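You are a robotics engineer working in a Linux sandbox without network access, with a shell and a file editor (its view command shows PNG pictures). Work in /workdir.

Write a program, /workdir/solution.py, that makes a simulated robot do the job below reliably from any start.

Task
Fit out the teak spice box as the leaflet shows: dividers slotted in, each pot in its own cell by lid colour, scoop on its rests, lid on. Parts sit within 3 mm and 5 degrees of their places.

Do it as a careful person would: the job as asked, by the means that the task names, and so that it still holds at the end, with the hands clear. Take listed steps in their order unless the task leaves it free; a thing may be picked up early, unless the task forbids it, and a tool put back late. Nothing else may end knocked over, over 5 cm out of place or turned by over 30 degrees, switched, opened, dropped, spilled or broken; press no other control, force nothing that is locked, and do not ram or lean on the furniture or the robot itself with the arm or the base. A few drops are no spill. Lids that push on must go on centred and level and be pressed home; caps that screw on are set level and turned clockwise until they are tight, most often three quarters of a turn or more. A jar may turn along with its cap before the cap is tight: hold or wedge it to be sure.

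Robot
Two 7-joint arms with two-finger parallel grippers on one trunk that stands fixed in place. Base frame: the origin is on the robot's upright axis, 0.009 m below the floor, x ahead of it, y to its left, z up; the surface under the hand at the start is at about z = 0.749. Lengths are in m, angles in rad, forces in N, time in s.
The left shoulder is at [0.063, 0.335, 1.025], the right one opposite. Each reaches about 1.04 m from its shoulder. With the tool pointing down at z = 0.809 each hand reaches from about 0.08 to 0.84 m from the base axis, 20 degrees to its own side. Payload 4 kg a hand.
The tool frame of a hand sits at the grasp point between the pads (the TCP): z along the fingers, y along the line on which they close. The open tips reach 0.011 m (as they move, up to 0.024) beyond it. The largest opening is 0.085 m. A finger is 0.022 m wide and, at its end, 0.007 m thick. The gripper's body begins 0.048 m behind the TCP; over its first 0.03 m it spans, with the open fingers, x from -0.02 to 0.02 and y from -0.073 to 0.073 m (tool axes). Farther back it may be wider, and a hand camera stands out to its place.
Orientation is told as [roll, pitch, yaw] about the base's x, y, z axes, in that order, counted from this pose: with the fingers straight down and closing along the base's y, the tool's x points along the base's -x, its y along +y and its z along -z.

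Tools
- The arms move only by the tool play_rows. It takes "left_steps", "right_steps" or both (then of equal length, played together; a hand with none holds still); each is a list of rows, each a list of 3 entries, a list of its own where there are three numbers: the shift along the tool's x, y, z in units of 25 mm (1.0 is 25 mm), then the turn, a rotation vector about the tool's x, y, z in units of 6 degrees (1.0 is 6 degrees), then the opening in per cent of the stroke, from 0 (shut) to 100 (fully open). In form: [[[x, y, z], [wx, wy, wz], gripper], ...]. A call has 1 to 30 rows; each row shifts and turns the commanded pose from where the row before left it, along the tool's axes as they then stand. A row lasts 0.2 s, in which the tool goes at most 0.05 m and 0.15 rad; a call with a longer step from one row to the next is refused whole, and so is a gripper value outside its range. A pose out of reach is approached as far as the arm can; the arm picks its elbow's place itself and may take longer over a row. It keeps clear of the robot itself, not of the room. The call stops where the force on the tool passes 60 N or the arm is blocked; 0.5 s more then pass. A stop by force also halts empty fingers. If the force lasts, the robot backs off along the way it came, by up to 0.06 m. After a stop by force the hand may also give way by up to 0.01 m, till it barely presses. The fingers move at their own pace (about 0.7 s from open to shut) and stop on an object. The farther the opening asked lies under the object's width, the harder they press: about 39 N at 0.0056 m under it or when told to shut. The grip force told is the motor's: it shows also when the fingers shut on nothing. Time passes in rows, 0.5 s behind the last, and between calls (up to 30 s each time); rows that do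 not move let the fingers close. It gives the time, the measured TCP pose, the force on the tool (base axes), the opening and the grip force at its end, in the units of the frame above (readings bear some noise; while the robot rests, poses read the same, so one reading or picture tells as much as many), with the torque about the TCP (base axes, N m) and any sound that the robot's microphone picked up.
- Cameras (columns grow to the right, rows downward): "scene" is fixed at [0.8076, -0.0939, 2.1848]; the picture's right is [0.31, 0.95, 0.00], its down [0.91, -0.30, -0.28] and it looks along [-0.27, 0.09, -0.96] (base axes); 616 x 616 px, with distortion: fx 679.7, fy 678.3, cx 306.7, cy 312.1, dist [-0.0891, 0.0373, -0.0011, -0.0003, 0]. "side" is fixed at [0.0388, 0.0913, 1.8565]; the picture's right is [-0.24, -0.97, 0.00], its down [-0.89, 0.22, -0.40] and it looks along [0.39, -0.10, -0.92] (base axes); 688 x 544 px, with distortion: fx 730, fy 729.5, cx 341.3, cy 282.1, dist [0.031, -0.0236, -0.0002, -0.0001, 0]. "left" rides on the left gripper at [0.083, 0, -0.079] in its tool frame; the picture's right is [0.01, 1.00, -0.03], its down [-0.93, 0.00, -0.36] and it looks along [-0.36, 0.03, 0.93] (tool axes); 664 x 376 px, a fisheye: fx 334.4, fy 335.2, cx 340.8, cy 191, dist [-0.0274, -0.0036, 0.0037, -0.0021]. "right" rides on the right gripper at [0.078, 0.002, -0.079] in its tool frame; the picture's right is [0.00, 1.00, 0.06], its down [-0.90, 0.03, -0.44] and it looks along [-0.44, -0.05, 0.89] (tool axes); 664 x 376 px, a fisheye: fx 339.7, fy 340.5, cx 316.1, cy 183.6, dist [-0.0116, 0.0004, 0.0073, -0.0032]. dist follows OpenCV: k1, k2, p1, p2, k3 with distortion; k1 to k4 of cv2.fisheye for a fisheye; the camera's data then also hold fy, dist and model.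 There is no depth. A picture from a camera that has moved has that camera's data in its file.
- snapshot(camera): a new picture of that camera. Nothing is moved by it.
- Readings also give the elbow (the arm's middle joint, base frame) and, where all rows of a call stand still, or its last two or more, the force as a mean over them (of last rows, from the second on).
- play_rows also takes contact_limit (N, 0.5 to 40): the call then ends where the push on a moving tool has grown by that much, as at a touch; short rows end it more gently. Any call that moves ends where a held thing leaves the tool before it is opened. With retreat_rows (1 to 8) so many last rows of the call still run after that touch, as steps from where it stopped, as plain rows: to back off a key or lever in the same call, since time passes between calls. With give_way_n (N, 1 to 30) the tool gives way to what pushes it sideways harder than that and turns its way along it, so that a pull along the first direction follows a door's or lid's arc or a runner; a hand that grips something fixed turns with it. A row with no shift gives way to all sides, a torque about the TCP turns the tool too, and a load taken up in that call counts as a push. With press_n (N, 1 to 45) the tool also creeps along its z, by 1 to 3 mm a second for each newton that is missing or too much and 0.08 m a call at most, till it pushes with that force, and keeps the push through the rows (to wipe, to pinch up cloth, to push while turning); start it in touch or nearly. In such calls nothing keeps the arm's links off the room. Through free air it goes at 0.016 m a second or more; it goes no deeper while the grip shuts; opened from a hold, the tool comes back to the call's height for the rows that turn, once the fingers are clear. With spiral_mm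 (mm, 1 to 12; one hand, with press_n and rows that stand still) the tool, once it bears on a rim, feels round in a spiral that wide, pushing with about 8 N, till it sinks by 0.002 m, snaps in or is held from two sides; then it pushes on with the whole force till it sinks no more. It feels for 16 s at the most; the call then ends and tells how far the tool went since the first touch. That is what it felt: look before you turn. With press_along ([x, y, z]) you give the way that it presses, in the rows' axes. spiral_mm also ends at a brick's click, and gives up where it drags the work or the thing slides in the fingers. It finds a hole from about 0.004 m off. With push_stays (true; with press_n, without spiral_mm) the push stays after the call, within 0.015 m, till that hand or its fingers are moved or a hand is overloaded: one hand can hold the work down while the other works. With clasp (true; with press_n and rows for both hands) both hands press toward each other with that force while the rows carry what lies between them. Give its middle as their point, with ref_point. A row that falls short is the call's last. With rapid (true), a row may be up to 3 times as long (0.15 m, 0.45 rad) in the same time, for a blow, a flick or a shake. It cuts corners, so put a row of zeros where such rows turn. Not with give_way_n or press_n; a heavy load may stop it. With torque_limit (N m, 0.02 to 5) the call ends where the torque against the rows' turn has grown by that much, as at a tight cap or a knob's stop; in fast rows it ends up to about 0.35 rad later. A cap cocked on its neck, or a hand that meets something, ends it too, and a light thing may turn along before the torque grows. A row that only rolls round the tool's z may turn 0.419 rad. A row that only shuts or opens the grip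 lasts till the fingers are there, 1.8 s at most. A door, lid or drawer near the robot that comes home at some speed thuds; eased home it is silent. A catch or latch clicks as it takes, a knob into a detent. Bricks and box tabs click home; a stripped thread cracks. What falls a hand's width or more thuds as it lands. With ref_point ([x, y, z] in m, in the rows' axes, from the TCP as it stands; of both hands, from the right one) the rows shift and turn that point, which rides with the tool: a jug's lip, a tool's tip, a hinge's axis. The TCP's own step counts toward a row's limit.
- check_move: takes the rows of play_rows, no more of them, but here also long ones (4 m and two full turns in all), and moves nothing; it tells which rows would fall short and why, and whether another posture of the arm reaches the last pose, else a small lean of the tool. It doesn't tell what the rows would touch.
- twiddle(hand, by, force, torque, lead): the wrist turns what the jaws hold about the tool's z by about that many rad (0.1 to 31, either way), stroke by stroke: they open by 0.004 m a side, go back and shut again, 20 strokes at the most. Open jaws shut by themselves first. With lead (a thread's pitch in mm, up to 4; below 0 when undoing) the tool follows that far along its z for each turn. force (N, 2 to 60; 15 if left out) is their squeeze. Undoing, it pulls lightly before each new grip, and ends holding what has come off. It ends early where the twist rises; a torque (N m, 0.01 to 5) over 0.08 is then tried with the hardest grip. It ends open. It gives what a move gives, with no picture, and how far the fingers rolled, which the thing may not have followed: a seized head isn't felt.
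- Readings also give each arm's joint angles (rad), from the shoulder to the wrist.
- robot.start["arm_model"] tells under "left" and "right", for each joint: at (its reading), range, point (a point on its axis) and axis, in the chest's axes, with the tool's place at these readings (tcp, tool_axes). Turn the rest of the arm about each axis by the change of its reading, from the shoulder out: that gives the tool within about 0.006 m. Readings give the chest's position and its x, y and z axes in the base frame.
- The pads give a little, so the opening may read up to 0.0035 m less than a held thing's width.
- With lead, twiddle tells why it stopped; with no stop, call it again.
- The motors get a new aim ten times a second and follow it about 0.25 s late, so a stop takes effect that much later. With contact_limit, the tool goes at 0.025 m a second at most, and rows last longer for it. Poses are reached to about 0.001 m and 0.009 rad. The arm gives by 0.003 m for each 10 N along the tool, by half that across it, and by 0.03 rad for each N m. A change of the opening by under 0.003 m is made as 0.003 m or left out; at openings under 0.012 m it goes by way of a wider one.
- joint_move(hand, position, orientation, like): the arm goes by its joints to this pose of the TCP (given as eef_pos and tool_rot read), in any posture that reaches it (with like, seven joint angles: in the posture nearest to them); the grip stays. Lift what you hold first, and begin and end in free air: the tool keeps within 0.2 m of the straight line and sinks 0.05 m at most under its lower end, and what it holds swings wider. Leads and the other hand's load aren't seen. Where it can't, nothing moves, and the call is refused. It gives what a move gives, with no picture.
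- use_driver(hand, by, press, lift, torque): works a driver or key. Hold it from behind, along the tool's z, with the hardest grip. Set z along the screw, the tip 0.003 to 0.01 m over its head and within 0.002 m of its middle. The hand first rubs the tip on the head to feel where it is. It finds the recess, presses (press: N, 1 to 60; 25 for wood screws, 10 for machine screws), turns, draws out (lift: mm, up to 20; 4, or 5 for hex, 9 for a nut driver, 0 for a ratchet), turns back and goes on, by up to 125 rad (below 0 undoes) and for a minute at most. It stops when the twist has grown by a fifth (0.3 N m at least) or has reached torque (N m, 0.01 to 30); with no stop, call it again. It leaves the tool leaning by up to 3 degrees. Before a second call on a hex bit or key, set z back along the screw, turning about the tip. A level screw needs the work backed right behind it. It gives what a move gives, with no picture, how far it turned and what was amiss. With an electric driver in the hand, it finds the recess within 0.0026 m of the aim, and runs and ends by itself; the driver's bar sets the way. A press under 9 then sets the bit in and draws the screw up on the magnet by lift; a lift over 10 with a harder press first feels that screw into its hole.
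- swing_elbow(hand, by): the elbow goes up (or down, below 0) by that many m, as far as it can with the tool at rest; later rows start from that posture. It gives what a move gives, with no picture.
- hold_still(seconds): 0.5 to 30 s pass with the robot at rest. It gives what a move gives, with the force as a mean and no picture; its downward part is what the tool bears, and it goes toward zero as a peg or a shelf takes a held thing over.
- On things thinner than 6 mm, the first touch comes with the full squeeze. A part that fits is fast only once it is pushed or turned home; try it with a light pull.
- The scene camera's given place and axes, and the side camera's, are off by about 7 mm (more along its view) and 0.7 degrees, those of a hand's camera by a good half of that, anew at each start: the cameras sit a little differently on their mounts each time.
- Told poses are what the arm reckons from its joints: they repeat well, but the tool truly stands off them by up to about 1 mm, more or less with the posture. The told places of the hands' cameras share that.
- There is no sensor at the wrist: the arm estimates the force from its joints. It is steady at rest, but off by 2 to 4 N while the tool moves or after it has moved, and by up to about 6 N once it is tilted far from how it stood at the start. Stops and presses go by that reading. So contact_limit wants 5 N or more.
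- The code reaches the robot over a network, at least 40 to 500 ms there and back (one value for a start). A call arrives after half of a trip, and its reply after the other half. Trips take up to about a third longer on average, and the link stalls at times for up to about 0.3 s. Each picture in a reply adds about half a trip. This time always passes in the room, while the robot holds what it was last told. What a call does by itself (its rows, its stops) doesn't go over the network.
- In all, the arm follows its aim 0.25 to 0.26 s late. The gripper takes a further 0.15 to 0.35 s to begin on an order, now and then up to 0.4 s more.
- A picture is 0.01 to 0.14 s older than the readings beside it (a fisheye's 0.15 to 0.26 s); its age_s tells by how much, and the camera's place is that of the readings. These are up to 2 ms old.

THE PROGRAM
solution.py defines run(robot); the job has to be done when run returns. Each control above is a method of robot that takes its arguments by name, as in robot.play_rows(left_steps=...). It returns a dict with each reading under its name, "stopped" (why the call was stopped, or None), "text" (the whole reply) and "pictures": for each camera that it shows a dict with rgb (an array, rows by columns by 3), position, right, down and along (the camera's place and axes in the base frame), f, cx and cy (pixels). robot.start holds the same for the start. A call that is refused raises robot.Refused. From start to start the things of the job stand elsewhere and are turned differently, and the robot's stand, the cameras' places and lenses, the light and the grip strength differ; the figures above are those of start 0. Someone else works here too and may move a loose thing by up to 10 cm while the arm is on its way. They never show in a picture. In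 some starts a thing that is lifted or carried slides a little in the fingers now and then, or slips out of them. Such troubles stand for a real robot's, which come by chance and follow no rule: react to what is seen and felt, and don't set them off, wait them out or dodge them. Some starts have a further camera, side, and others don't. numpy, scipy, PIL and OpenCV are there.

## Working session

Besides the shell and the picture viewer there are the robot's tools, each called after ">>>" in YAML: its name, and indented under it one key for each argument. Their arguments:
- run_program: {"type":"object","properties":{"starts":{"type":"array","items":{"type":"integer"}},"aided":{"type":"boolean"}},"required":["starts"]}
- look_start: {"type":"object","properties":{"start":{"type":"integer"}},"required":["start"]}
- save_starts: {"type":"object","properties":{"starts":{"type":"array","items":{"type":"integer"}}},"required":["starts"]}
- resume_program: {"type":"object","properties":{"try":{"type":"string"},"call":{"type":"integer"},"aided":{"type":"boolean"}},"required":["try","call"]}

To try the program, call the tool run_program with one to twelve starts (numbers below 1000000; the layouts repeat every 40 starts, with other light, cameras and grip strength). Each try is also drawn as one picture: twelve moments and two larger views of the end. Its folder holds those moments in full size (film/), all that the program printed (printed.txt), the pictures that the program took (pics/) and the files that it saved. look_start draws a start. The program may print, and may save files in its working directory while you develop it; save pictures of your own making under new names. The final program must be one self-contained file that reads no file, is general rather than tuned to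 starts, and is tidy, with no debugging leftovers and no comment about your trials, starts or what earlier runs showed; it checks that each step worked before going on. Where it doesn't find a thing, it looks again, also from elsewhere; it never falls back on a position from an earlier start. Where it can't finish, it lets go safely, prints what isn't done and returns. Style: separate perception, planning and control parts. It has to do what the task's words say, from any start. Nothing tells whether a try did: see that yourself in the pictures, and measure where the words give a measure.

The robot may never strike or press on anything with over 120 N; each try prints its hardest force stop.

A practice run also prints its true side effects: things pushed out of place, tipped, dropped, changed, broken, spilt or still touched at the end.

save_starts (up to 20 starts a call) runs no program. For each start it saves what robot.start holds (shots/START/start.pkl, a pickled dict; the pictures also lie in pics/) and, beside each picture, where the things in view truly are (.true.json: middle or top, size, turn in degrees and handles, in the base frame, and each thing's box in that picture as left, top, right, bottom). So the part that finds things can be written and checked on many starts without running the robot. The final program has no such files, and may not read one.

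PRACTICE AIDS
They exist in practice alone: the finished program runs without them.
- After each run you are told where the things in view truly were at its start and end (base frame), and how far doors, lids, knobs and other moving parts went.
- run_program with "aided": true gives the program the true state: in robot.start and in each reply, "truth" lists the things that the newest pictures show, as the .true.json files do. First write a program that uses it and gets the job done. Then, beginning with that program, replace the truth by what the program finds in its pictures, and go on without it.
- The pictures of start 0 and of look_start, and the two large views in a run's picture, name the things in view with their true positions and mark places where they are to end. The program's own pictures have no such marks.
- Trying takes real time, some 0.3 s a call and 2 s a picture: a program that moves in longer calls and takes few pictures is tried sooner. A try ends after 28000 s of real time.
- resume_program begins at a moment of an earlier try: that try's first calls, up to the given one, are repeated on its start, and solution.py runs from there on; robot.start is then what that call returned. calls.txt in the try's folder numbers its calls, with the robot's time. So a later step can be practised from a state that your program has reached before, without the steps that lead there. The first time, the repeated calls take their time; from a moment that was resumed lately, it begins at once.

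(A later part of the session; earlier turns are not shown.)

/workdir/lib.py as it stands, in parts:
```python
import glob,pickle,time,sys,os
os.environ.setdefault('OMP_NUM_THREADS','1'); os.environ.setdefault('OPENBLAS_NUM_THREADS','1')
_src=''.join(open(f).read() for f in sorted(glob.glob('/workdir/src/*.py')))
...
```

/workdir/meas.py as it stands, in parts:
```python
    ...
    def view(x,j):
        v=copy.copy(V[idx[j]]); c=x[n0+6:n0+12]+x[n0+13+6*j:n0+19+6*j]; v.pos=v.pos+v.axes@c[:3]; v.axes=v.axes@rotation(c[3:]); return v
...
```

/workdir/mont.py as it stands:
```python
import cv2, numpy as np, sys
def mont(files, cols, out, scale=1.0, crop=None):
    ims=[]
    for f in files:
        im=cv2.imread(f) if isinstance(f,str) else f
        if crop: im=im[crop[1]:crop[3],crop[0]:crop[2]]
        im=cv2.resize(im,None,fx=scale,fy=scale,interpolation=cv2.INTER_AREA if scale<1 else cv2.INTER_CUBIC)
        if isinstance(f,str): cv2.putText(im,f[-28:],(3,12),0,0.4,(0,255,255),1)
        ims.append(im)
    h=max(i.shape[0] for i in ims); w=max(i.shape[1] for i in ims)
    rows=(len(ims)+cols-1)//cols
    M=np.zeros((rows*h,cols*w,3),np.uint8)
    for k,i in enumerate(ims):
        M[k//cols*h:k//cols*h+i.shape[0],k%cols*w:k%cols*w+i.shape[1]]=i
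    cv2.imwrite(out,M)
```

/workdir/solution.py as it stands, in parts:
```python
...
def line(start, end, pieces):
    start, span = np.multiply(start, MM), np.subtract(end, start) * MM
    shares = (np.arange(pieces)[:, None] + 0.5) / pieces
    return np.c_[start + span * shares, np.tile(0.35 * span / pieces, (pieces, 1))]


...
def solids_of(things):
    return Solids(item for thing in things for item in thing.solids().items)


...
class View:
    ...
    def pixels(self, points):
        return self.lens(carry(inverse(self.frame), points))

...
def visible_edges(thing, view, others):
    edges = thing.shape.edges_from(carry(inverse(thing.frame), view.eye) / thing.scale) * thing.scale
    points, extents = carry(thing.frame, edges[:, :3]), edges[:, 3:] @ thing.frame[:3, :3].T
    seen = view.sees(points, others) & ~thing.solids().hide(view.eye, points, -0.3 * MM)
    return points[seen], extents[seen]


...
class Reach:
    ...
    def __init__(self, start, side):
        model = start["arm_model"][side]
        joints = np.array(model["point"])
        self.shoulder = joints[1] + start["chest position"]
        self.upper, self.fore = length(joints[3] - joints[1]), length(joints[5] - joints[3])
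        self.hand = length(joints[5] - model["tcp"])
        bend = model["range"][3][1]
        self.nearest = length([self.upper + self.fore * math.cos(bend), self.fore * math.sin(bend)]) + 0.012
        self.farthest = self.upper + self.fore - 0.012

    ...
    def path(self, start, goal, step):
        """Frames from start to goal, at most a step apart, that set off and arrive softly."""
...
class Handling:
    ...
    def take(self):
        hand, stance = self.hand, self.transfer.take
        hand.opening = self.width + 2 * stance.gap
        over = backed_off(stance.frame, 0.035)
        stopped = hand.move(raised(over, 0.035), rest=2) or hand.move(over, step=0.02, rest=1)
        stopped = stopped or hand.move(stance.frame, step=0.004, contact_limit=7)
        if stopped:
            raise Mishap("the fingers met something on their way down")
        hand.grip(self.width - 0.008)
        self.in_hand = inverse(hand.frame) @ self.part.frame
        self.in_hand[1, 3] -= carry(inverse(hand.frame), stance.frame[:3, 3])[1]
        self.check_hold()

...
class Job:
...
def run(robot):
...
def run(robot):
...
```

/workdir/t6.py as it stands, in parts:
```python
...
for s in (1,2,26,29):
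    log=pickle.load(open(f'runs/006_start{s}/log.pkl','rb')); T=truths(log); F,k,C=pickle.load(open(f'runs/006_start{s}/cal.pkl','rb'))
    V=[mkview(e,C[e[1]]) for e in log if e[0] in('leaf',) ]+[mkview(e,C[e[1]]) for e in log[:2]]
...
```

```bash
    def part_at(self, place):
        for part in filter(place.suits, self.scene.parts):
            shift, turn = place.misfit(part, self.scene.box)
            if shift < 3 * MM and turn < 5 * DEG:
                return part
        return None

    def fill(self, place):
        for _ in range(self.ATTEMPTS):
            handling = None
            try:
                handling = Handling(self.lookout, self.prepare(place))
                handling.take()
                handling.carry()
                handling.insert(place)
                handling.let_go(handling.transfer.put.gap)
                part, handling = handling.part, None
                views = [self.lookout.snap(hand) for hand in self.hands.values()]
                if not self.scene.track(part, views, 1.5) or not self.part_at(place):
                    raise Mishap("it does not sit in its place")
            except Mishap as mishap:
                print(f"{place.title}: {mishap}")
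                if handling:
                    handling.break_off()
                self.lookout.search(self.focus.middle)
            if self.part_at(place):
                return
        raise Mishap(f"the {place.title} could not be fitted")

    def plan(self, place, parts):
        goals = twins(place.frame(self.scene.box), place.shape)
        best = Transfer(math.inf)
        for part in parts:
            sides = sorted(self.hands, key=lambda side: -self.hands[side].sign * (part.middle - self.scene.box.middle)[1])
            for side in sides:
                transfer = GraspPlanner(self.scene, part, side, self.hands[side].reach).plan(goals)
                best = min(best, transfer, key=lambda item: item.cost)
                if transfer.part:
                    break
        if best.part is None:
            raise Mishap("there is no way to take it" if parts else "it was not found")
        return best

    def prepare(self, place):
        """Chooses a part for the place, and plans its transfer from a fresh close look."""
        seated = [self.part_at(other) for other in self.places]
        parts = [part for part in self.scene.parts if place.suits(part) and part not in seated]
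        self.focus = parts[0] if parts else self.scene.box
        transfer = self.plan(place, parts)
        hand, self.focus = self.hands[transfer.side], transfer.part
        self.lookout.watch(self.lookout.other(hand))
        yaw = hand.sign * (hand.reach.split(transfer.take.frame)[1] / DEG + 180)
        distance = {POT: 0.22, SCOOP: 0.24, SHORT: 0.26}.get(place.shape, 0.3)
        view = self.lookout.look(hand, transfer.part.middle, distance, yaw, 8)
        if not self.scene.track(transfer.part, [view]):
            raise Mishap("it is no longer where it was")
        return self.plan(place, [transfer.part])

    def finish(self):
        if self.scene:
            for hand in self.hands.values():
                self.lookout.stand_aside(hand)
        undone = [place.title for place in self.places if not self.part_at(place)] if self.places else ["everything"]
        print("not done: " + ", ".join(undone) if undone else "the spice box is fitted out")


def run(robot):
    job = Job(robot)
    try:
        job.work()
    except Mishap as mishap:
        print(mishap)
    job.finish()
EOF
cat > devtail.py <<'EOF'


# ---- development only
import pickle, time, traceback
_run, _LOG, _OUT, _STATE = run, [], [], {"n": 0, "t": 0}
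np.set_printoptions(precision=2, suppress=True, linewidth=200)
def note(*a): _OUT.append(f"[{_STATE['n']} {_STATE['t']:.0f}s] " + " ".join(str(x) for x in a))
_print = print
def print(*a): note("PRINT", *a); _print(f"[{_STATE['n']}]", *a)
def _d(a, b): return difference(a, b) / np.r_[[MM] * 3, [DEG] * 3]
class _Rec:
    def __init__(self, robot): self.robot, self.start, self.Refused = robot, robot.start, robot.Refused
    def __getattr__(self, name):
        def call(**kw):
            _STATE["n"] += 1
            try: r = getattr(self.robot, name)(**kw)
            except self.Refused as e:
                _LOG.append((name, kw, str(e))); note("REFUSED", name, e); raise
            c = dict(r); c["pictures"] = {k: {**p, "rgb": cv2.imencode(".png", np.asarray(p["rgb"]))[1]} for k, p in (r.get("pictures") or {}).items()} if not hasattr(self.robot, "replay") else {}
            _LOG.append((name, kw, c)); _STATE["t"] = r.get("time_s", _STATE["t"])
            if r.get("stopped"): note("STOP", r["stopped"][:150], [(s, r[s + "_force"]) for s in ("left", "right") if s + "_steps" in kw])
            if "left_elbow" in r: _STATE["elbow"] = max(_STATE.get("elbow", (0, 0)), (r["left_elbow"][1] * (_STATE["n"] > 6), _STATE["n"]))
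            for k in r:
                if "sound" in k or "heard" in k: note("SOUND", r[k])
            return r
        return call
def _wrap(owner, name, after):
    f = getattr(owner, name) if not isinstance(owner, dict) else owner[name]
    def g(*a, **k):
        pre = after(*a, **k); next(pre); r = None
        try:
            r = f(*a, **k); return r
        finally:
            try: pre.send(r)
            except StopIteration: pass
    if isinstance(owner, dict): owner[name] = g
    else: setattr(owner, name, g)
_FITS = []
def _a(things, views, plays, others=(), reach=12):
    f0 = things[0].frame; m = yield
    _STATE["fit"] = f"{things[0].shape.kind} sup {m.support(things[0]):.2f} " + " ".join(f"{m.support(things[0], v):.2f}/{len(m.found(things[0], v))}" for v in views)
    _FITS.append((_STATE["n"], replace(things[0]), views, [replace(o) for o in others], m.support(things[0]))) if _STATE.get("keep") else None
    if _STATE.get("loud"): note("   fit", _STATE["fit"], "moved", _d(things[0].frame, f0))
_wrap(globals(), "fit", _a)
def _a(box, views):
    r = yield
    note("calibrate", box.frame[:3, 3] / MM, round(heading(box.frame[:3, 0]) / DEG, 2), round(box.scale, 4), _STATE["fit"], r and {k: _d(v, pose()) for k, v in r.items()})
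_wrap(globals(), "calibrate", _a)
def _a(colours):
    r = yield
    if len(colours) == 12: note("colours", *r[0], round(r[1]))
_wrap(globals(), "name_colours", _a)
def _a(self, views):
    r = yield
    note("leaflet", r, _STATE["fit"])
_wrap(Scene, "find_leaflet", _a)
def _a(self, thing, views, *a):
    f0 = thing.frame; r = yield
    note("track", thing.label, r, _STATE["fit"], "moved", _d(thing.frame, f0))
_wrap(Scene, "track", _a)
def _a(self, part, views):
    r = yield
    if r[0] > 0.8 * SURE[part.shape]: part.sup = _STATE["fit"]
_wrap(Scene, "_examine", _a)
def _a(self, part, views):
    yield
    note("add", part.sup, part.middle / MM, "lean", round(lean(part.frame) / DEG, 1), "yaw", round(heading(part.frame[:3, 0]) / DEG, 1), part.colour)
_wrap(Scene, "_add", _a)
def _a(self, *a, **k):
    _STATE["loud"] = 1; yield
    _STATE["loud"] = 0
_wrap(Handling, "measure", _a)
def _a(self):
    t = self.transfer; s = self.hand.reach.split
    note("take", t.side, f"cost {t.cost:.2f} = {t.take.cost:.2f}+{t.put.cost:.2f} gaps {t.take.gap / MM} {t.put.gap / MM} yaw {s(t.take.frame)[1] / DEG:.0f} {s(t.put.frame)[1] / DEG:.0f} tilt {length(s(t.take.frame)[0]) / DEG:.0f} {length(s(t.put.frame)[0]) / DEG:.0f} hold", inverse(self.in_hand)[:3, 3] / MM)
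    yield
    note("  width", round(self.hand.width / MM, 1), "of", round(self.width / MM, 1), "err", _d(self.hand.frame, t.take.frame))
_wrap(Handling, "take", _a)
def _a(self, place):
    yield
    note("  inserted", _d(self.hand.frame, self.seat(place)), "force", self.hand.force, "width", round(self.hand.width / MM, 1))
_wrap(Handling, "insert", _a)
def _a(self, *goals, **k):
    r = yield
    e = separation(self.frame, goals[-1])
    if not r and (e[0] > 0.003 or e[1] > 0.02): note("  SHORT", self.side, _d(self.frame, goals[-1]), goals[-1][:3, 3], np.array(self.readings[self.side + "_joint angles"]))
_wrap(Hand, "move", _a)
def _a(self, place):
    note("=====", place.title); yield
    p = self.part_at(place)
    note("  RESULT", place.title, p and _d(p.frame, nearest_twin(place.frame(self.scene.box), p)))
    if _STATE.get("until") == place.title: raise Mishap("dev stop")
_wrap(Job, "fill", _a)
def run(robot):
    t0, c0 = time.time(), time.process_time()
    try: _run(_Rec(robot))
    except Exception: print(traceback.format_exc()[-900:])
    if not hasattr(robot, "replay"):
        print("real", round(time.time() - t0), "cpu", round(time.process_time() - c0), "elbow", _STATE.get("elbow"))
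        pickle.dump((dict(robot.start), _LOG), open("log.pkl", "wb")); open("notes.txt", "w").write("\n".join(_OUT) + "\n")
EOF
cat > mk.sh <<'EOF'
#!/bin/sh
cd /workdir; cat src/*.py devtail.py > solution.py
[ -n "$1" ] && echo "$1" >> solution.py
python -m py_compile solution.py && wc -l solution.py
EOF
chmod +x mk.sh; ./mk.sh '_STATE["until"]="red pot"'; df -h /workdir | tail -1
```

```text
1513 solution.py
/dev/vda        252G  1.9G   80G   3% /
```

>>> run_program:
  starts: [0]
  aided: true

```text
start 0: the program ran to its end; ended at 575 s after 214 calls; force stops 0; side effects: none; picture: runs/007_start0/film.png
truly, at the start (base frame, m): teak spice box middle [0.531, -0.031, 0.769], turned -95.0 degrees; short divider middle [0.251, -0.312, 0.77], turned 85.0 degrees; short divider middle [0.285, -0.315, 0.77], turned 85.0 degrees; short divider middle [0.319, -0.317, 0.77], turned 85.0 degrees; long divider middle [0.321, 0.327, 0.77], turned 82.0 degrees; long divider middle [0.354, 0.322, 0.77], turned 82.0 degrees; turmeric pot middle [0.446, 0.342, 0.785], turned 122.0 degrees; pepper pot middle [0.647, 0.415, 0.785], turned -149.0 degrees; chilli pot middle [0.619, 0.188, 0.785], turned -31.0 degrees; salt pot middle [0.622, 0.31, 0.785], turned 18.0 degrees; cardamom pot middle [0.503, 0.2, 0.785], turned 91.0 degrees; urad dal pot middle [0.603, 0.25, 0.785], turned -117.0 degrees; cloves pot middle [0.556, 0.318, 0.785], turned -110.0 degrees; toor dal pot middle [0.453, 0.28, 0.785], turned 22.0 degrees; cumin pot middle [0.546, 0.416, 0.785], turned 54.0 degrees; hing pot middle [0.471, 0.433, 0.785], turned -11.0 degrees
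truly, at the end (base frame, m): teak spice box middle [0.531, -0.031, 0.769], turned -95.0 degrees; short divider middle [0.545, -0.032, 0.772], turned 175.0 degrees; short divider middle [0.54, -0.088, 0.772], turned -5.0 degrees; short divider middle [0.55, 0.024, 0.772], turned -5.0 degrees; long divider middle [0.337, 0.323, 0.769], turned 85.0 degrees; long divider middle [0.574, -0.035, 0.772], turned -95.0 degrees; turmeric pot middle [0.446, 0.341, 0.785], turned 122.0 degrees; pepper pot middle [0.647, 0.415, 0.785], turned -149.0 degrees; chilli pot middle [0.619, 0.188, 0.785], turned -31.0 degrees; salt pot middle [0.622, 0.31, 0.785], turned 18.0 degrees; cardamom pot middle [0.503, 0.2, 0.785], turned 91.0 degrees; urad dal pot middle [0.603, 0.25, 0.785], turned -117.0 degrees; cloves pot middle [0.556, 0.318, 0.785], turned -110.0 degrees; toor dal pot middle [0.453, 0.28, 0.785], turned 22.0 degrees; cumin pot middle [0.546, 0.416, 0.785], turned 54.0 degrees; hing pot middle [0.471, 0.433, 0.785], turned -11.0 degrees
[155] front long divider: it does not go in
[185] front long divider: there is no way to take it
[194] front long divider: there is no way to take it
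[203] front long divider: there is no way to take it
[212] the front long divider could not be fitted
[214] not done: front long divider, blue pot, red pot, black pot, yellow pot, orange pot, purple pot, white pot, green pot, grey pot, teal pot, pink pot, brown pot, scoop, lid
```

```bash
cd /workdir && cat runs/007_start0/printed.txt | tail -2; ls runs/007_start0; cut -c1-230 runs/007_start0/notes.txt | head -130
```

```text
[212] the front long divider could not be fitted
[214] not done: front long divider, blue pot, red pot, black pot, yellow pot, orange pot, purple pot, white pot, green pot, grey pot, teal pot, pink pot, brown pot, scoop, lid
calls.txt
film
film.png
pics
printed.txt
solution.pycut: runs/007_start0/notes.txt: No such file or directory
```

View /workdir/runs/007_start0/film.png

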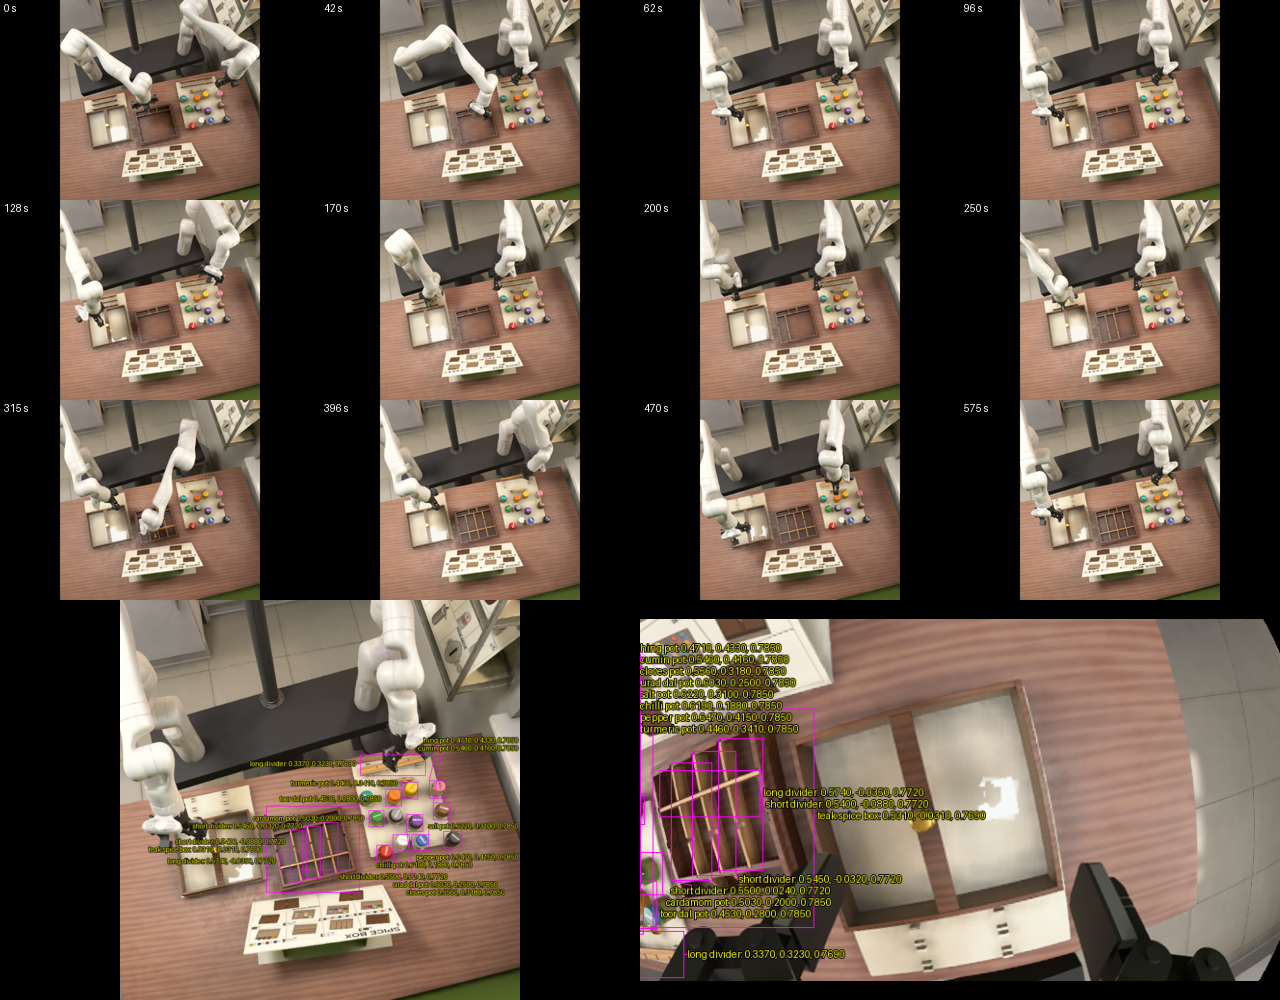

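```bash
cd /workdir && sed -i 's/not hasattr(self.robot, "replay")/not _STATE.get("replay")/; s/not hasattr(robot, "replay")/not _STATE.get("replay")/' devtail.py && sed -n '128,160p' runs/007_start0/calls.txt | cut -c1-200; ./mk.sh '_STATE["until"]="red pot"; Job.ATTEMPTS=2'
```

```text
128 338.0 s play_rows
129 339.8 s play_rows
130 343.3 s play_rows
131 345.1 s play_rows
132 347.5 s play_rows
133 354.4 s play_rows
134 356.4 s play_rows
135 358.2 s play_rows
136 358.6 s snapshot
137 359.0 s snapshot
138 360.9 s play_rows
139 361.2 s snapshot
140 361.7 s snapshot
141 363.6 s play_rows
142 367.0 s play_rows
143 368.8 s play_rows
144 369.2 s snapshot
145 369.6 s snapshot
146 371.5 s play_rows
147 375.4 s play_rows
148 377.2 s play_rows
149 377.6 s snapshot
150 378.1 s snapshot
151 380.0 s play_rows
152 380.3 s snapshot
153 380.8 s snapshot
154 382.7 s play_rows
155 386.5 s play_rows
156 393.3 s play_rows
157 396.4 s play_rows
158 399.5 s play_rows
159 401.1 s play_rows
160 403.3 s play_rows
1513 solution.py
```

>>> run_program:
  starts: [0,1,2]
  aided: true

```text
start 0: the program ran to its end; ended at 482 s after 201 calls; force stops 0; side effects: none; picture: runs/008_start0/film.png
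truly, at the start (base frame, m): teak spice box middle [0.531, -0.031, 0.769], turned -95.0 degrees; short divider middle [0.251, -0.312, 0.77], turned 85.0 degrees; short divider middle [0.285, -0.315, 0.77], turned 85.0 degrees; short divider middle [0.319, -0.317, 0.77], turned 85.0 degrees; long divider middle [0.321, 0.327, 0.77], turned 82.0 degrees; long divider middle [0.354, 0.322, 0.77], turned 82.0 degrees; turmeric pot middle [0.446, 0.342, 0.785], turned 122.0 degrees; pepper pot middle [0.647, 0.415, 0.785], turned -149.0 degrees; chilli pot middle [0.619, 0.188, 0.785], turned -31.0 degrees; salt pot middle [0.622, 0.31, 0.785], turned 18.0 degrees; cardamom pot middle [0.503, 0.2, 0.785], turned 91.0 degrees; urad dal pot middle [0.603, 0.25, 0.785], turned -117.0 degrees; cloves pot middle [0.556, 0.318, 0.785], turned -110.0 degrees; toor dal pot middle [0.453, 0.28, 0.785], turned 22.0 degrees; cumin pot middle [0.546, 0.416, 0.785], turned 54.0 degrees; hing pot middle [0.471, 0.433, 0.785], turned -11.0 degrees
truly, at the end (base frame, m): teak spice box middle [0.531, -0.031, 0.769], turned -95.0 degrees; short divider middle [0.546, -0.032, 0.772], turned 175.0 degrees; short divider middle [0.541, -0.088, 0.772], turned -5.0 degrees; short divider middle [0.55, 0.024, 0.772], turned -5.0 degrees; long divider middle [0.518, -0.029, 0.772], turned -95.0 degrees; long divider middle [0.574, -0.034, 0.772], turned -95.0 degrees; turmeric pot middle [0.446, 0.342, 0.785], turned 122.0 degrees; pepper pot middle [0.647, 0.415, 0.785], turned -149.0 degrees; chilli pot middle [0.599, -0.065, 0.787], turned -49.0 degrees; salt pot middle [0.595, -0.121, 0.787], turned -17.0 degrees; cardamom pot middle [0.503, 0.2, 0.785], turned 91.0 degrees;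 urad dal pot middle [0.603, 0.25, 0.785], turned -117.0 degrees; cloves pot middle [0.556, 0.318, 0.785], turned -110.0 degrees; toor dal pot middle [0.453, 0.28, 0.785], turned 22.0 degrees; cumin pot middle [0.546, 0.416, 0.785], turned 54.0 degrees; hing pot middle [0.471, 0.433, 0.785], turned -11.0 degrees
[199] dev stop
[201] not done: black pot, yellow pot, orange pot, purple pot, white pot, green pot, grey pot, teal pot, pink pot, brown pot, scoop, lid
[201] real 448 cpu 29 elbow (0.4349, 46)

start 1: the program ran to its end; ended at 353 s after 136 calls; force stops 0; side effects: none; picture: runs/008_start1/film.png
truly, at the start (base frame, m): teak spice box middle [0.672, -0.076, 0.772], turned -91.0 degrees; short divider middle [0.441, -0.419, 0.773], turned 91.0 degrees; short divider middle [0.478, -0.418, 0.773], turned 91.0 degrees; short divider middle [0.515, -0.417, 0.773], turned 91.0 degrees; long divider middle [0.473, 0.239, 0.773], turned 90.0 degrees; long divider middle [0.51, 0.239, 0.773], turned 90.0 degrees; turmeric pot middle [0.616, 0.295, 0.79], turned 164.0 degrees; pepper pot middle [0.616, 0.376, 0.79], turned -90.0 degrees; chilli pot middle [0.7, 0.373, 0.79], turned -101.0 degrees; salt pot middle [0.716, 0.187, 0.79], turned 141.0 degrees; cardamom pot middle [0.789, 0.271, 0.79], turned 151.0 degrees; urad dal pot middle [0.61, 0.121, 0.79], turned -169.0 degrees; cloves pot middle [0.695, 0.107, 0.79], turned -27.0 degrees; toor dal pot middle [0.772, 0.346, 0.79], turned -33.0 degrees; cumin pot middle [0.624, 0.204, 0.79], turned 107.0 degrees; hing pot middle [0.785, 0.2, 0.79], turned -61.0 degrees
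truly, at the end (base frame, m): teak spice box middle [0.672, -0.076, 0.772], turned -91.0 degrees; short divider middle [0.688, -0.138, 0.775], turned 179.0 degrees; short divider middle [0.688, -0.076, 0.775], turned 179.0 degrees; short divider middle [0.691, -0.015, 0.775], turned 179.0 degrees; long divider middle [0.473, 0.239, 0.773], turned 90.0 degrees; long divider middle [0.51, 0.239, 0.773], turned 90.0 degrees; turmeric pot middle [0.616, 0.295, 0.79], turned 164.0 degrees; pepper pot middle [0.616, 0.376, 0.79], turned -90.0 degrees; chilli pot middle [0.7, 0.373, 0.79], turned -101.0 degrees; salt pot middle [0.716, 0.187, 0.79], turned 141.0 degrees; cardamom pot middle [0.789, 0.271, 0.79], turned 151.0 degrees; urad dal pot middle [0.61, 0.121, 0.79], turned -169.0 degrees; cloves pot middle [0.695, 0.107, 0.79], turned -27.0 degrees; toor dal pot middle [0.772, 0.346, 0.79], turned -33.0 degrees; cumin pot middle [0.624, 0.204, 0.79], turned 107.0 degrees; hing pot middle [0.785, 0.2, 0.79], turned -61.0 degrees
[109] back long divider: the fingers met something on their way down
[123] back long divider: the fingers met something on their way down
[134] the back long divider could not be fitted
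[136] not done: back long divider, front long divider, blue pot, red pot, black pot, yellow pot, orange pot, purple pot, white pot, green pot, grey pot, teal pot, pink pot, brown pot, scoop, lid
[136] real 289 cpu 22 elbow (0.369, 117)

start 2: the program ran to its end; ended at 549 s after 206 calls; force stops 0; side effects: none; picture: runs/008_start2/film.png
truly, at the start (base frame, m): teak spice box middle [0.456, -0.001, 0.768], turned -93.0 degrees; short divider middle [0.238, -0.314, 0.769], turned 88.0 degrees; short divider middle [0.28, -0.3, 0.769], turned 94.0 degrees; short divider middle [0.313, -0.317, 0.769], turned -92.0 degrees; long divider middle [0.272, 0.313, 0.769], turned 87.0 degrees; long divider middle [0.309, 0.311, 0.769], turned 87.0 degrees; turmeric pot middle [0.593, 0.175, 0.786], turned 101.0 degrees; pepper pot middle [0.497, 0.426, 0.786], turned -123.0 degrees; chilli pot middle [0.511, 0.286, 0.786], turned -109.0 degrees; salt pot middle [0.409, 0.255, 0.786], turned 145.0 degrees; cardamom pot middle [0.574, 0.266, 0.786], turned -91.0 degrees; urad dal pot middle [0.499, 0.17, 0.786], turned 110.0 degrees; cloves pot middle [0.499, 0.351, 0.786], turned -127.0 degrees; toor dal pot middle [0.576, 0.354, 0.786], turned -156.0 degrees; cumin pot middle [0.587, 0.422, 0.786], turned -93.0 degrees; hing pot middle [0.427, 0.479, 0.782], turned 32.0 degrees
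truly, at the end (base frame, m): teak spice box middle [0.456, -0.001, 0.768], turned -93.0 degrees; short divider middle [0.472, -0.002, 0.771], turned 177.0 degrees; short divider middle [0.469, -0.064, 0.771], turned -3.0 degrees; short divider middle [0.475, 0.06, 0.771], turned 177.0 degrees; long divider middle [0.271, 0.313, 0.769], turned 87.0 degrees; long divider middle [0.503, -0.003, 0.771], turned 87.0 degrees; turmeric pot middle [0.593, 0.175, 0.786], turned 101.0 degrees; pepper pot middle [0.497, 0.426, 0.786], turned -123.0 degrees; chilli pot middle [0.511, 0.286, 0.786], turned -109.0 degrees; salt pot middle [0.409, 0.255, 0.786], turned 145.0 degrees; cardamom pot middle [0.574, 0.266, 0.786], turned -91.0 degrees; urad dal pot middle [0.499, 0.17, 0.786], turned 110.0 degrees; cloves pot middle [0.499, 0.351, 0.786], turned -127.0 degrees; toor dal pot middle [0.576, 0.355, 0.786], turned -156.0 degrees; cumin pot middle [0.587, 0.422, 0.786], turned -93.0 degrees; hing pot middle [0.427, 0.479, 0.782], turned 32.0 degrees
[151] front long divider: it does not go in
[191] front long divider: it does not go in
[204] the front long divider could not be fitted
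[206] not done: front long divider, blue pot, red pot, black pot, yellow pot, orange pot, purple pot, white pot, green pot, grey pot, teal pot, pink pot, brown pot, scoop, lid
[206] real 532 cpu 39 elbow (0.4722, 157)
```

```bash
cd /workdir && cut -c1-260 runs/008_start0/notes.txt | grep -v ' add ' | sed 's/  */ /g'
```

```text
[30 86s] calibrate [530.84 -30.12 748.26] -4.5 0.9118 box sup 0.72 0.73/180 0.70/167 0.74/173 0.73/141 0.72/182 0.76/141 0.73/168 0.70/173 0.67/152 0.65/172 0.70/158 0.70/173 {'left': array([-0.26, 2.23, 2.7 , 0.12, 0.09, -0.26]), 'right': array([-1.93, 0
[30 86s] leaflet True leaflet sup 0.89 0.87/45 0.82/39 0.77/21 0.62/8 0.82/19 0.67/10 0.81/20 0.78/32 0.74/13 0.81/19 0.65/8 0.80/28
[33 103s] leaflet True leaflet sup 0.85 0.85/56
[33 103s] colours blue red black yellow orange purple white green grey teal pink brown 26
[41 122s] track True box sup 0.75 0.75/28 0.74/177 0.74/160 0.67/47 moved [-0.07 -0.29 -0.14 -0.01 0.01 0.02]
[49 141s] track True box sup 0.66 0.63/43 0.65/171 0.63/153 0.69/58 moved [-0.26 1.05 1.11 0.01 0.02 0.01]
[49 141s] colours yellow pink green orange teal grey purple blue white red black brown 24
[49 141s] ===== right short divider
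[52 157s] track True short divider sup 0.73 0.73/59 moved [-1.02 -0.18 -0.2 0.26 1.93 0.02]
[52 157s] take right cost 0.73 = 0.32+0.08 gaps 9.0 6.0 yaw -94 -184 tilt 20 20 hold [ 0. 6.3 37.52]
[56 168s] width 4.8 of 4.8 err [ 0.87 -0.13 0.62 -0.12 -0.23 0.05]
[61 178s] fit box sup 0.70 0.73/86 0.67/130 moved [-0.03 -1.33 -0.68 0.02 -0. -0.05]
[61 178s] fit short divider sup 0.75 0.74/29 0.70/42 moved [0.12 0.12 0.67 0.27 0.03 0.01]
[63 186s] STOP stopped in row 20 (right hand): the force on the tool changed by as much as was asked; the commanded pose now lies on the row's line, as far along as [('right', [-0.4, 0.5, 1.9])]
[63 186s] inserted [ 0.42 -0.39 0.36 0.11 0.31 -0.06] force [-0.4 0.5 1.9] width 4.8
[68 191s] track True short divider sup 0.79 0.79/34 0.73/32 moved [ 0.08 0.18 -0.93 -0.06 -0.19 0.04]
[68 191s] RESULT right short divider [ 0.3 -0.13 -0.53 0.05 0.12 -0.02]
[68 191s] ===== middle short divider
[70 201s] track True short divider sup 0.78 0.78/59 moved [-0.37 -0.29 0.45 0.32 1.68 0.18]
[70 201s] take right cost 1.76 = 0.20+0.67 gaps 9.0 6.0 yaw -94 -5 tilt 30 30 hold [ 0. 20.14 36.99]
[74 212s] width 4.8 of 4.8 err [ 0.47 0.38 0.22 -0.13 -0. -0.03]
[79 223s] fit box sup 0.71 0.77/89 0.64/100 moved [-0.2 0.06 -0.14 0.03 0.04 0.05]
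[79 223s] fit short divider sup 0.73 0.71/33 0.70/40 moved [-0.71 0.39 0.22 0.47 -0.15 0.16]
[81 230s] inserted [ 0.7 0.01 0.51 -0.31 -0.06 -0.15] force [ 0.5 -0.9 4.6] width 4.8
[86 236s] track True short divider sup 0.81 0.79/34 0.76/32 moved [ 1.26 -0.59 -1.8 -0.36 -0.25 0.1 ]
[86 236s] RESULT middle short divider [ 1.99 -0.82 -1.26 -0.67 -0.31 -0.05]
[86 236s] ===== left short divider
[88 245s] track True short divider sup 0.78 0.78/59 moved [-0.61 0.03 -0. 0.31 1.02 0.03]
[88 245s] take right cost 4.67 = 4.53+0.06 gaps 2.5 6.0 yaw -95 -184 tilt 10 10 hold [ 0. 3.2 37.28]
[92 257s] width 4.8 of 4.8 err [ 0.08 0.03 0.54 -0.27 0.15 -0.05]
[97 266s] fit box sup 0.70 0.73/75 0.66/131 moved [ 0.72 0.16 0.22 0.03 -0.01 -0.06]
[97 266s] fit short divider sup 0.75 0.71/31 0.72/35 moved [-0.19 0.43 0.75 -0.09 0.11 0.09]
[99 274s] inserted [0.2 0.36 0.27 0.19 0.11 0.09] force [-1.2 -2.8 6.4] width 4.8
[101 278s] SHORT right [ 0.02 0.86 -3.1 0. 0. 0. ] [0.55 0.02 0.83] [ 0.46 1.04 -0.27 0.93 0.11 1.33 -0.73]
[104 280s] track True short divider sup 0.77 0.78/34 0.69/32 moved [-0.5 0.07 -1.83 0.06 -0.19 -0.11]
[104 280s] RESULT left short divider [-0.38 0.55 -1.55 0.25 -0.07 -0.02]
[104 280s] ===== back long divider
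[107 289s] track True long divider sup 0.69 0.69/68 moved [ 0.4 -0.02 -1.85 -0.05 -1.38 -0.1 ]
[107 289s] take left cost 0.59 = 0.20+0.10 gaps 9.0 6.0 yaw -98 -275 tilt 0 0 hold [-0. 21.88 36.26]
[111 299s] width 4.8 of 4.8 err [ 0.19 -0.09 0.01 -0.21 0.13 -0.07]
[117 312s] fit box sup 0.73 0.70/97 0.73/112 moved [-0.21 1.23 0.28 0.04 0. 0.06]
[117 312s] fit long divider sup 0.68 0.61/19 0.67/36 moved [-0.17 1.1 -0.76 -0.26 0.27 0.26]
[119 319s] inserted [ 0.14 0.25 -0.17 -0.24 0.18 -0.01] force [-0.8 0.2 3.9] width 4.8
[124 325s] track True long divider sup 0.86 0.82/41 0.85/45 moved [ 0.28 -0.38 0.94 0.02 -1.35 -0.1 ]
[124 325s] RESULT back long divider [ 0.29 -0.29 0.67 -0.22 -1.17 -0.1 ]
[124 325s] ===== front long divider
[127 334s] track True long divider sup 0.72 0.72/68 moved [ 0.89 2.39 0.07 -0.27 -1.99 -0.05]
[127 334s] take left cost 0.76 = 0.29+0.09 gaps 9.0 6.0 yaw -98 -274 tilt 10 10 hold [ 0. 25.08 37.28]
[131 345s] width 4.8 of 4.8 err [ 0.07 0.04 1.14 -0.48 -0.28 -0.07]
[137 358s] fit box sup 0.78 0.78/79 0.76/99 moved [ 0.37 0.06 -0.57 0.04 0.04 0.01]
[137 358s] fit long divider sup 0.68 0.71/22 0.59/29 moved [-0.87 -1. -1.77 1.51 0.42 0.15]
[139 364s] STOP stopped in row 13 (left hand): the force on the tool changed by as much as was asked; the commanded pose now lies on the row's line, as far along as t [('left', [0.2, -0.6, 1.4])]
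[142 366s] fit box sup 0.77 0.75/87 0.77/104 moved [-0.34 -0.28 0.28 0.02 0.02 -0. ]
[142 366s] fit long divider sup 0.64 0.64/19 0.58/31 moved [ 0.11 0.68 1.32 4.95 -0.19 0.16]
[145 369s] fit box sup 0.76 0.74/95 0.77/105 moved [-0.06 -0.18 -0.23 0.01 0.02 -0.03]
[145 369s] fit long divider sup 0.63 0.64/17 0.57/30 moved [ 0.02 1.92 0.72 0.53 -0.02 -0.06]
[147 375s] STOP stopped in row 14 (left hand): the force on the tool changed by as much as was asked; the commanded pose now lies on the row's line, as far along as t [('left', [-1.7, -0.9, 1.9])]
[150 377s] fit box sup 0.74 0.70/90 0.76/104 moved [ 0. 0.45 -0.02 -0.01 -0.01 -0.02]
[150 377s] fit long divider sup 0.74 0.67/19 0.71/30 moved [ 0.14 6.71 2.35 5.02 -0.12 0.13]
[153 380s] fit box sup 0.76 0.73/100 0.76/108 moved [ 0.14 -0.18 0.19 0.01 0.01 -0.02]
[153 380s] fit long divider sup 0.74 0.73/29 0.69/32 moved [-0.67 0.12 1.51 0.68 0.87 0.09]
[155 387s] inserted [-0.81 0.59 1.33 0.21 -0.1 -0.06] force [-1.1 1.2 4.9] width 4.8
[157 391s] SHORT left [ 0.28 0.73 -3.39 -0.11 0.01 0.06] [ 0.51 -0.05 0.83] [ 0.52 0.88 -0.33 1.28 0.29 0.99 0.77]
[160 393s] track True long divider sup 0.86 0.82/37 0.83/45 moved [ 1.16 -0.11 -0.17 -0.01 0.29 0.01]
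[160 393s] RESULT front long divider [ 0.43 0.62 1.25 0.2 0.19 -0.04]
[160 393s] ===== blue pot
[162 399s] track blue True pot sup 0.73 0.73/58 moved [-0.77 1.09 0.72 1.27 2.51 -0.02]
[162 399s] take left cost 0.11 = 0.01+0.02 gaps 6.0 6.0 yaw -180 -215 tilt 8 10 hold [-2.99 0. 67.11]
[166 408s] width 36.8 of 35.6 err [-0.61 -0.92 0.64 0.14 -0.15 -0.14]
[171 418s] fit box sup 0.72 0.59/55 0.76/125 moved [-0.37 -0.15 -0.14 -0.03 -0. 0.08]
[171 418s] fit pot sup 0.65 0.55/64 0.76/43 moved [ 0.85 -0.86 -2.61 -1.09 -1.16 -0.03]
[173 427s] inserted [ 0.19 0.51 0.43 -0.12 0.15 0. ] force [-1.9 0.3 2.9] width 36.8
[178 432s] track blue True pot sup 0.69 0.67/52 0.67/61 moved [ 1.29 -0.78 0.56 -0.5 -1.17 0. ]
[178 432s] RESULT blue pot [ 1.3 -0.42 0.99 -0.62 -1.02 -0. ]
[178 432s] ===== red pot
[180 437s] track red True pot sup 0.73 0.73/58 moved [-0.78 -1.74 -1.9 -0.72 2.36 0. ]
[180 437s] take left cost 0.11 = 0.01+0.01 gaps 9.0 6.0 yaw -195 -214 tilt 9 10 hold [-2.89 0.77 67.11]
[184 446s] width 36.8 of 35.6 err [ 0.52 0.2 0.1 -0.16 0.17 -0.11]
[189 455s] fit box sup 0.69 0.56/67 0.75/115 moved [ 0.03 -0.28 0.09 -0.03 0.02 -0.01]
[189 455s] fit pot sup 0.51 0.48/64 0.52/41 moved [ 1.91 -0.64 -1.2 -0.69 -2. 0.06]
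[192 458s] fit box sup 0.70 0.58/69 0.75/115 moved [-0.24 0.15 -0.07 -0.03 0.02 -0.01]
[192 458s] fit pot sup 0.53 0.48/62 0.56/45 moved [-0.28 -0.27 0.12 -0.11 0.04 -0.01]
[194 466s] inserted [ 0.03 0.13 0.59 -0.17 -0.14 0. ] force [-2.1 0.6 3.9] width 36.8
[196 471s] SHORT left [-0.77 0.05 -3.3 -0.09 0.06 -0.02] [ 0.6 -0.06 0.86] [ 0.59 0.92 -0.08 1.05 0.07 1.04 -0.07]
[199 473s] track red True pot sup 0.65 0.64/50 0.62/60 moved [ 1.1 -0.24 0.43 -0.5 -1.45 0. ]
[199 473s] RESULT red pot [ 1.3 -0.31 1.02 -0.67 -1.59 -0. ]
[199 473s] PRINT dev stop
[201 482s] PRINT not done: black pot, yellow pot, orange pot, purple pot, white pot, green pot, grey pot, teal pot, pink pot, brown pot, scoop, lid
[201 482s] PRINT real 448 cpu 29 elbow (0.4349, 46)
```

```bash
cd /workdir && cat > rp.py <<'EOF'
import os,sys,pickle,glob,types
os.environ.setdefault('OMP_NUM_THREADS','1'); os.environ.setdefault('OPENBLAS_NUM_THREADS','1')
import numpy as np, cv2
from mont import mont
def rundir(r): return r if os.path.isdir(r) else glob.glob('/workdir/runs/*'+r.replace('/','_start'))[0]
def load(r): return pickle.load(open(rundir(r)+'/log.pkl','rb'))
class End(BaseException): pass
class Fake:
    class Refused(Exception): pass
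    def __init__(s,r,until=10**9): s.start,s.log=load(r); s.i=0; s.until=until
    def __getattr__(s,name):
        def call(**kw):
            if s.i>=min(len(s.log),s.until): raise End('end')
            n,k,c=s.log[s.i]; s.i+=1
            if n!=name or set(k)!=set(kw) or k.get('camera')!=kw.get('camera'): raise End(f'diverged at {s.i}: {name} vs {n}')
            if isinstance(c,str): raise s.Refused(c)
            return {**c,'pictures':{k:{**p,'rgb':cv2.imdecode(p['rgb'],1)} for k,p in c['pictures'].items()}}
        return call
def module(src):
    M=types.ModuleType('sol'); sys.modules['sol']=M; exec(compile(open(src).read(),src,'exec'),M.__dict__); M._print=lambda *a:None; return M
def replay(r,until=10**9,src=None,hook=None):
    M=module(src or rundir(r)+'/solution.py'); M._STATE.update(replay=1,keep=1)
    init=M.Job.__init__
    def keep(self,robot): init(self,robot); M.job=self
    M.Job.__init__=keep
    if hook: hook(M)
    try: M.run(Fake(r,until))
    except End as e:
        if str(e)!='end': print(e)
    return M
def draw(M,view,things,others=(),z=2,col=(0,255,0),crop=None):
    im=cv2.resize(view.rgb[...,::-1].astype(np.uint8),None,fx=z,fy=z,interpolation=cv2.INTER_CUBIC); pts=[]
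    for t in things:
        P,E=M.visible_edges(t,view,M.solids_of(o for o in {*things,*others} if o is not t))
        A,B=[((view.pixels(P+g*E)*z+(z-1)/2)*16).astype(int) for g in(.5,-.5)]; pts+=list(A/16)
        for a,b in zip(A,B): cv2.line(im,tuple(map(int,a)),tuple(map(int,b)),col,1,cv2.LINE_AA,4)
    if crop:
        c=(np.min(pts,0)+np.max(pts,0))/2 if pts else view.pixels(things[0].middle)*z
        im=cv2.getRectSubPix(im,crop,tuple(map(float,np.round(c))))
    return im
def show(M,sel,out='v/a.png',z=3,crop=(640,480),cols=None):
    ims=[]
    for n,kind in sel:
        n,t,V,O,s=[f for f in M._FITS if f[0]==n and kind in f[1].shape.kind][-1]
        for v in V:
            im=draw(M,v,[t],O,z,crop=crop); cv2.putText(im,f'{n} {v.camera}',(3,12),0,.45,(0,255,255)); ims.append(im)
    mont(ims,cols or 2,out)
EOF
cat > t7.py <<'EOF'
from rp import *
M=replay('008/0')
show(M,[(137,'long'),(150,'long'),(189,'pot')],z=2.4,crop=(700,560))
for r in ('008/0','008/1','008/2'):
    st,log=load(r); print(r,[(i+1,round(c['left_elbow'][1],2),round(c['left_joint angles'][2],1)) for i,(n,k,c) in enumerate(log) if ('left_steps' in k and len(k['left_steps'])>12 and 'contact_limit' not in k) or k.get('hand')=='left'])
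print([ (k,v) for k,v in st['arm_model']['left'].items() if k in('range',)])
EOF
python t7.py; grep -A12 'back long' runs/008_start1/notes.txt | cut -c1-200 | head -8;  grep -A22 '= front long' runs/008_start2/notes.txt | cut -c1-200 | grep -v 'fit box'
```

```text
008/0 [(5, 0.18, 0.6), (21, 0.18, 0.5), (23, 0.03, 0.6), (25, 0.22, 0.5), (27, 0.15, 0.1), (29, 0.1, -0.1), (31, 0.35, 0.4), (42, 0.32, 0.7), (44, 0.26, 0.8), (48, 0.27, 0.5), (113, 0.17, -0.3), (125, 0.35, 0.3), (133, 0.17, -0.2), (161, 0.32, 0.1), (168, 0.12, -0.1), (179, 0.29, -0.0), (186, 0.16, -0.1), (201, 0.34, 0.2)]
008/1 [(5, 0.18, 0.5), (21, 0.17, 0.4), (23, 0.02, 0.6), (25, 0.13, 0.4), (27, 0.14, 0.0), (29, 0.13, -0.1), (31, 0.25, 0.5), (43, 0.32, 0.1), (45, 0.25, 0.4), (49, 0.17, 0.6), (107, 0.33, -0.1), (113, 0.33, 0.1), (115, 0.29, 0.2), (119, 0.26, 0.2), (121, 0.35, -0.3), (127, 0.34, -0.1), (129, 0.31, 0.0), (133, 0.28, -0.0), (136, 0.31, -0.1)]
008/2 [(4, 0.12, 1.3), (5, 0.19, 0.6), (21, 0.22, 0.6), (23, 0.06, 0.6), (25, 0.3, 0.5), (27, 0.16, 0.2), (29, 0.12, 0.0), (31, 0.42, 0.5), (42, 0.47, 1.1), (48, 0.34, 0.2), (107, 0.33, 0.6), (115, 0.05, 0.3), (126, 0.35, 0.5), (133, 0.05, 0.0), (152, 0.1, 0.7), (157, 0.47, 0.7), (159, 0.47, 0.6), (163, 0.16, -0.7), (165, 0.33, 0.0), (173, 0.08, -0.3), (192, 0.2, -0.2), (197, 0.38, 0.4), (199, 0.33, 0.0), (203, 0.15, -0.7), (206, 0.27, -0.5)]
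[('range', [[-3.05433, 3.05433], [-2.19911, 2.19911], [-3.05433, 3.05433], [0.03491, 2.53073], [-3.05433, 3.05433], [-2.04204, 2.04204], [-3.05433, 3.05433]])]
[105 271s] ===== back long divider
[108 285s] track  True long divider sup 0.75 0.75/92 moved [ 0.22  0.42 -0.02 -0.11 -0.16  0.02]
[108 285s] take left cost 2.77 = 0.58+0.59 gaps 9.0 6.0 yaw -270 -271 tilt 40 40 hold [-0.   35.68 36.76]
[109 288s] STOP stopped in row 5 (left hand): the arm was blocked (upper arm on something outside); the commanded pose is now the measured one [('left', [-0.7, -0.3, -0.2])]
[109 288s]   width 23.6 of 5.3 err [  0.87 -18.37 147.95  23.42   0.18  -0.32]
[109 288s] PRINT back long divider: the fingers met something on their way down
[120 310s] track  True box sup 0.61 0.18/2 0.61/123 0.62/89 0.52/51 moved [ 0.68  0.2  -0.19  0.   -0.01 -0.03]
[120 310s] track yellow True pot sup 0.70 0.69/65 0.69/62 0.00/0 0.66/66 moved [-0.43 -0.27  0.97 -0.15  0.48 -0.  ]
[125 347s] ===== front long divider
[127 354s] track  True long divider sup 0.77 0.77/66 moved [ 0.89 -0.45 -0.3  -0.1  -1.32 -0.04]
[127 354s] take left cost 1.43 = 0.22+0.18 gaps 9.0 6.0 yaw -273 -273 tilt 30 30 hold [  0.   -33.27  38.18]
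[131 366s]   width 5.1 of 5.3 err [ 0.18 -0.49 -0.8  -0.05 -0.11 -0.09]
[136 376s]    fit long divider sup 0.57 0.58/38 0.33/6 moved [ 0.41 -0.58  1.41 -0.15 -0.13 -0.26]
[141 386s]    fit long divider sup 0.57 0.61/29 0.16/5 moved [-0.14  1.55  3.38  2.12 -0.    0.1 ]
[144 389s]    fit long divider sup 0.57 0.62/27 0.14/5 moved [-0.58 -0.17  0.39 -0.    0.18  0.12]
[146 398s] STOP stopped in row 21 (left hand): the force on the tool changed by as much as was asked; the commanded pose now lies on the row's line, as far along as t [('left', [-0.1, 0.6, 0.5])]
[149 401s]    fit long divider sup 0.55 0.60/28 0.15/5 moved [ 0.28  0.35  0.85  1.67  0.02 -0.03]
[151 409s] STOP stopped in row 21 (left hand): the force on the tool changed by as much as was asked; the commanded pose now lies on the row's line, as far along as t [('left', [-0.9, -0.1, 1.2])]
[151 409s]   inserted [-0.14 -0.51  4.27  0.34  0.27 -0.11] force [-0.9 -0.1  1.2] width 5.1
[151 409s] PRINT front long divider: it does not go in
[152 415s]   SHORT left [ 1.48  0.81 -2.9  -0.38  0.25 -0.18] [0.27 0.28 0.82] [1.31 0.59 0.71 2.4  0.11 0.57 0.89]
[153 420s] STOP stopped in row 17 (left hand): the force on the tool changed by as much as was asked; the commanded pose now lies on the row's line, as far along as t [('left', [0.1, -0.3, -1.4])]
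[157 429s] STOP stopped in row 10 (left hand): the arm was blocked (upper arm on something outside); the commanded pose is now the measured one [('left', [-0.1, 0.1, -0.2])]
[161 439s]   SHORT left [28.56  1.74  0.26 -0.21  1.31 -1.98] [0.11 0.32 1.03] [-0.08 -0.92 -0.1   2.35 -0.01  1.38 -0.23]
[164 443s] track  True box sup 0.65 0.00/0 0.65/100 0.63/95 0.61/50 moved [-0.46 -0.37  0.12  0.01  0.    0.02]
[164 443s] track pink True pot sup 0.77 0.78/67 0.74/68 0.00/0 0.50/9 moved [ 0.42 -0.22  0.34 -0.04 -0.43  0.05]
[164 443s] track grey True pot sup 0.74 0.00/0 0.70/66 0.73/49 0.72/67 moved [ 1.06 -1.04 -0.26 -0.74 -1.06  0.01]
```

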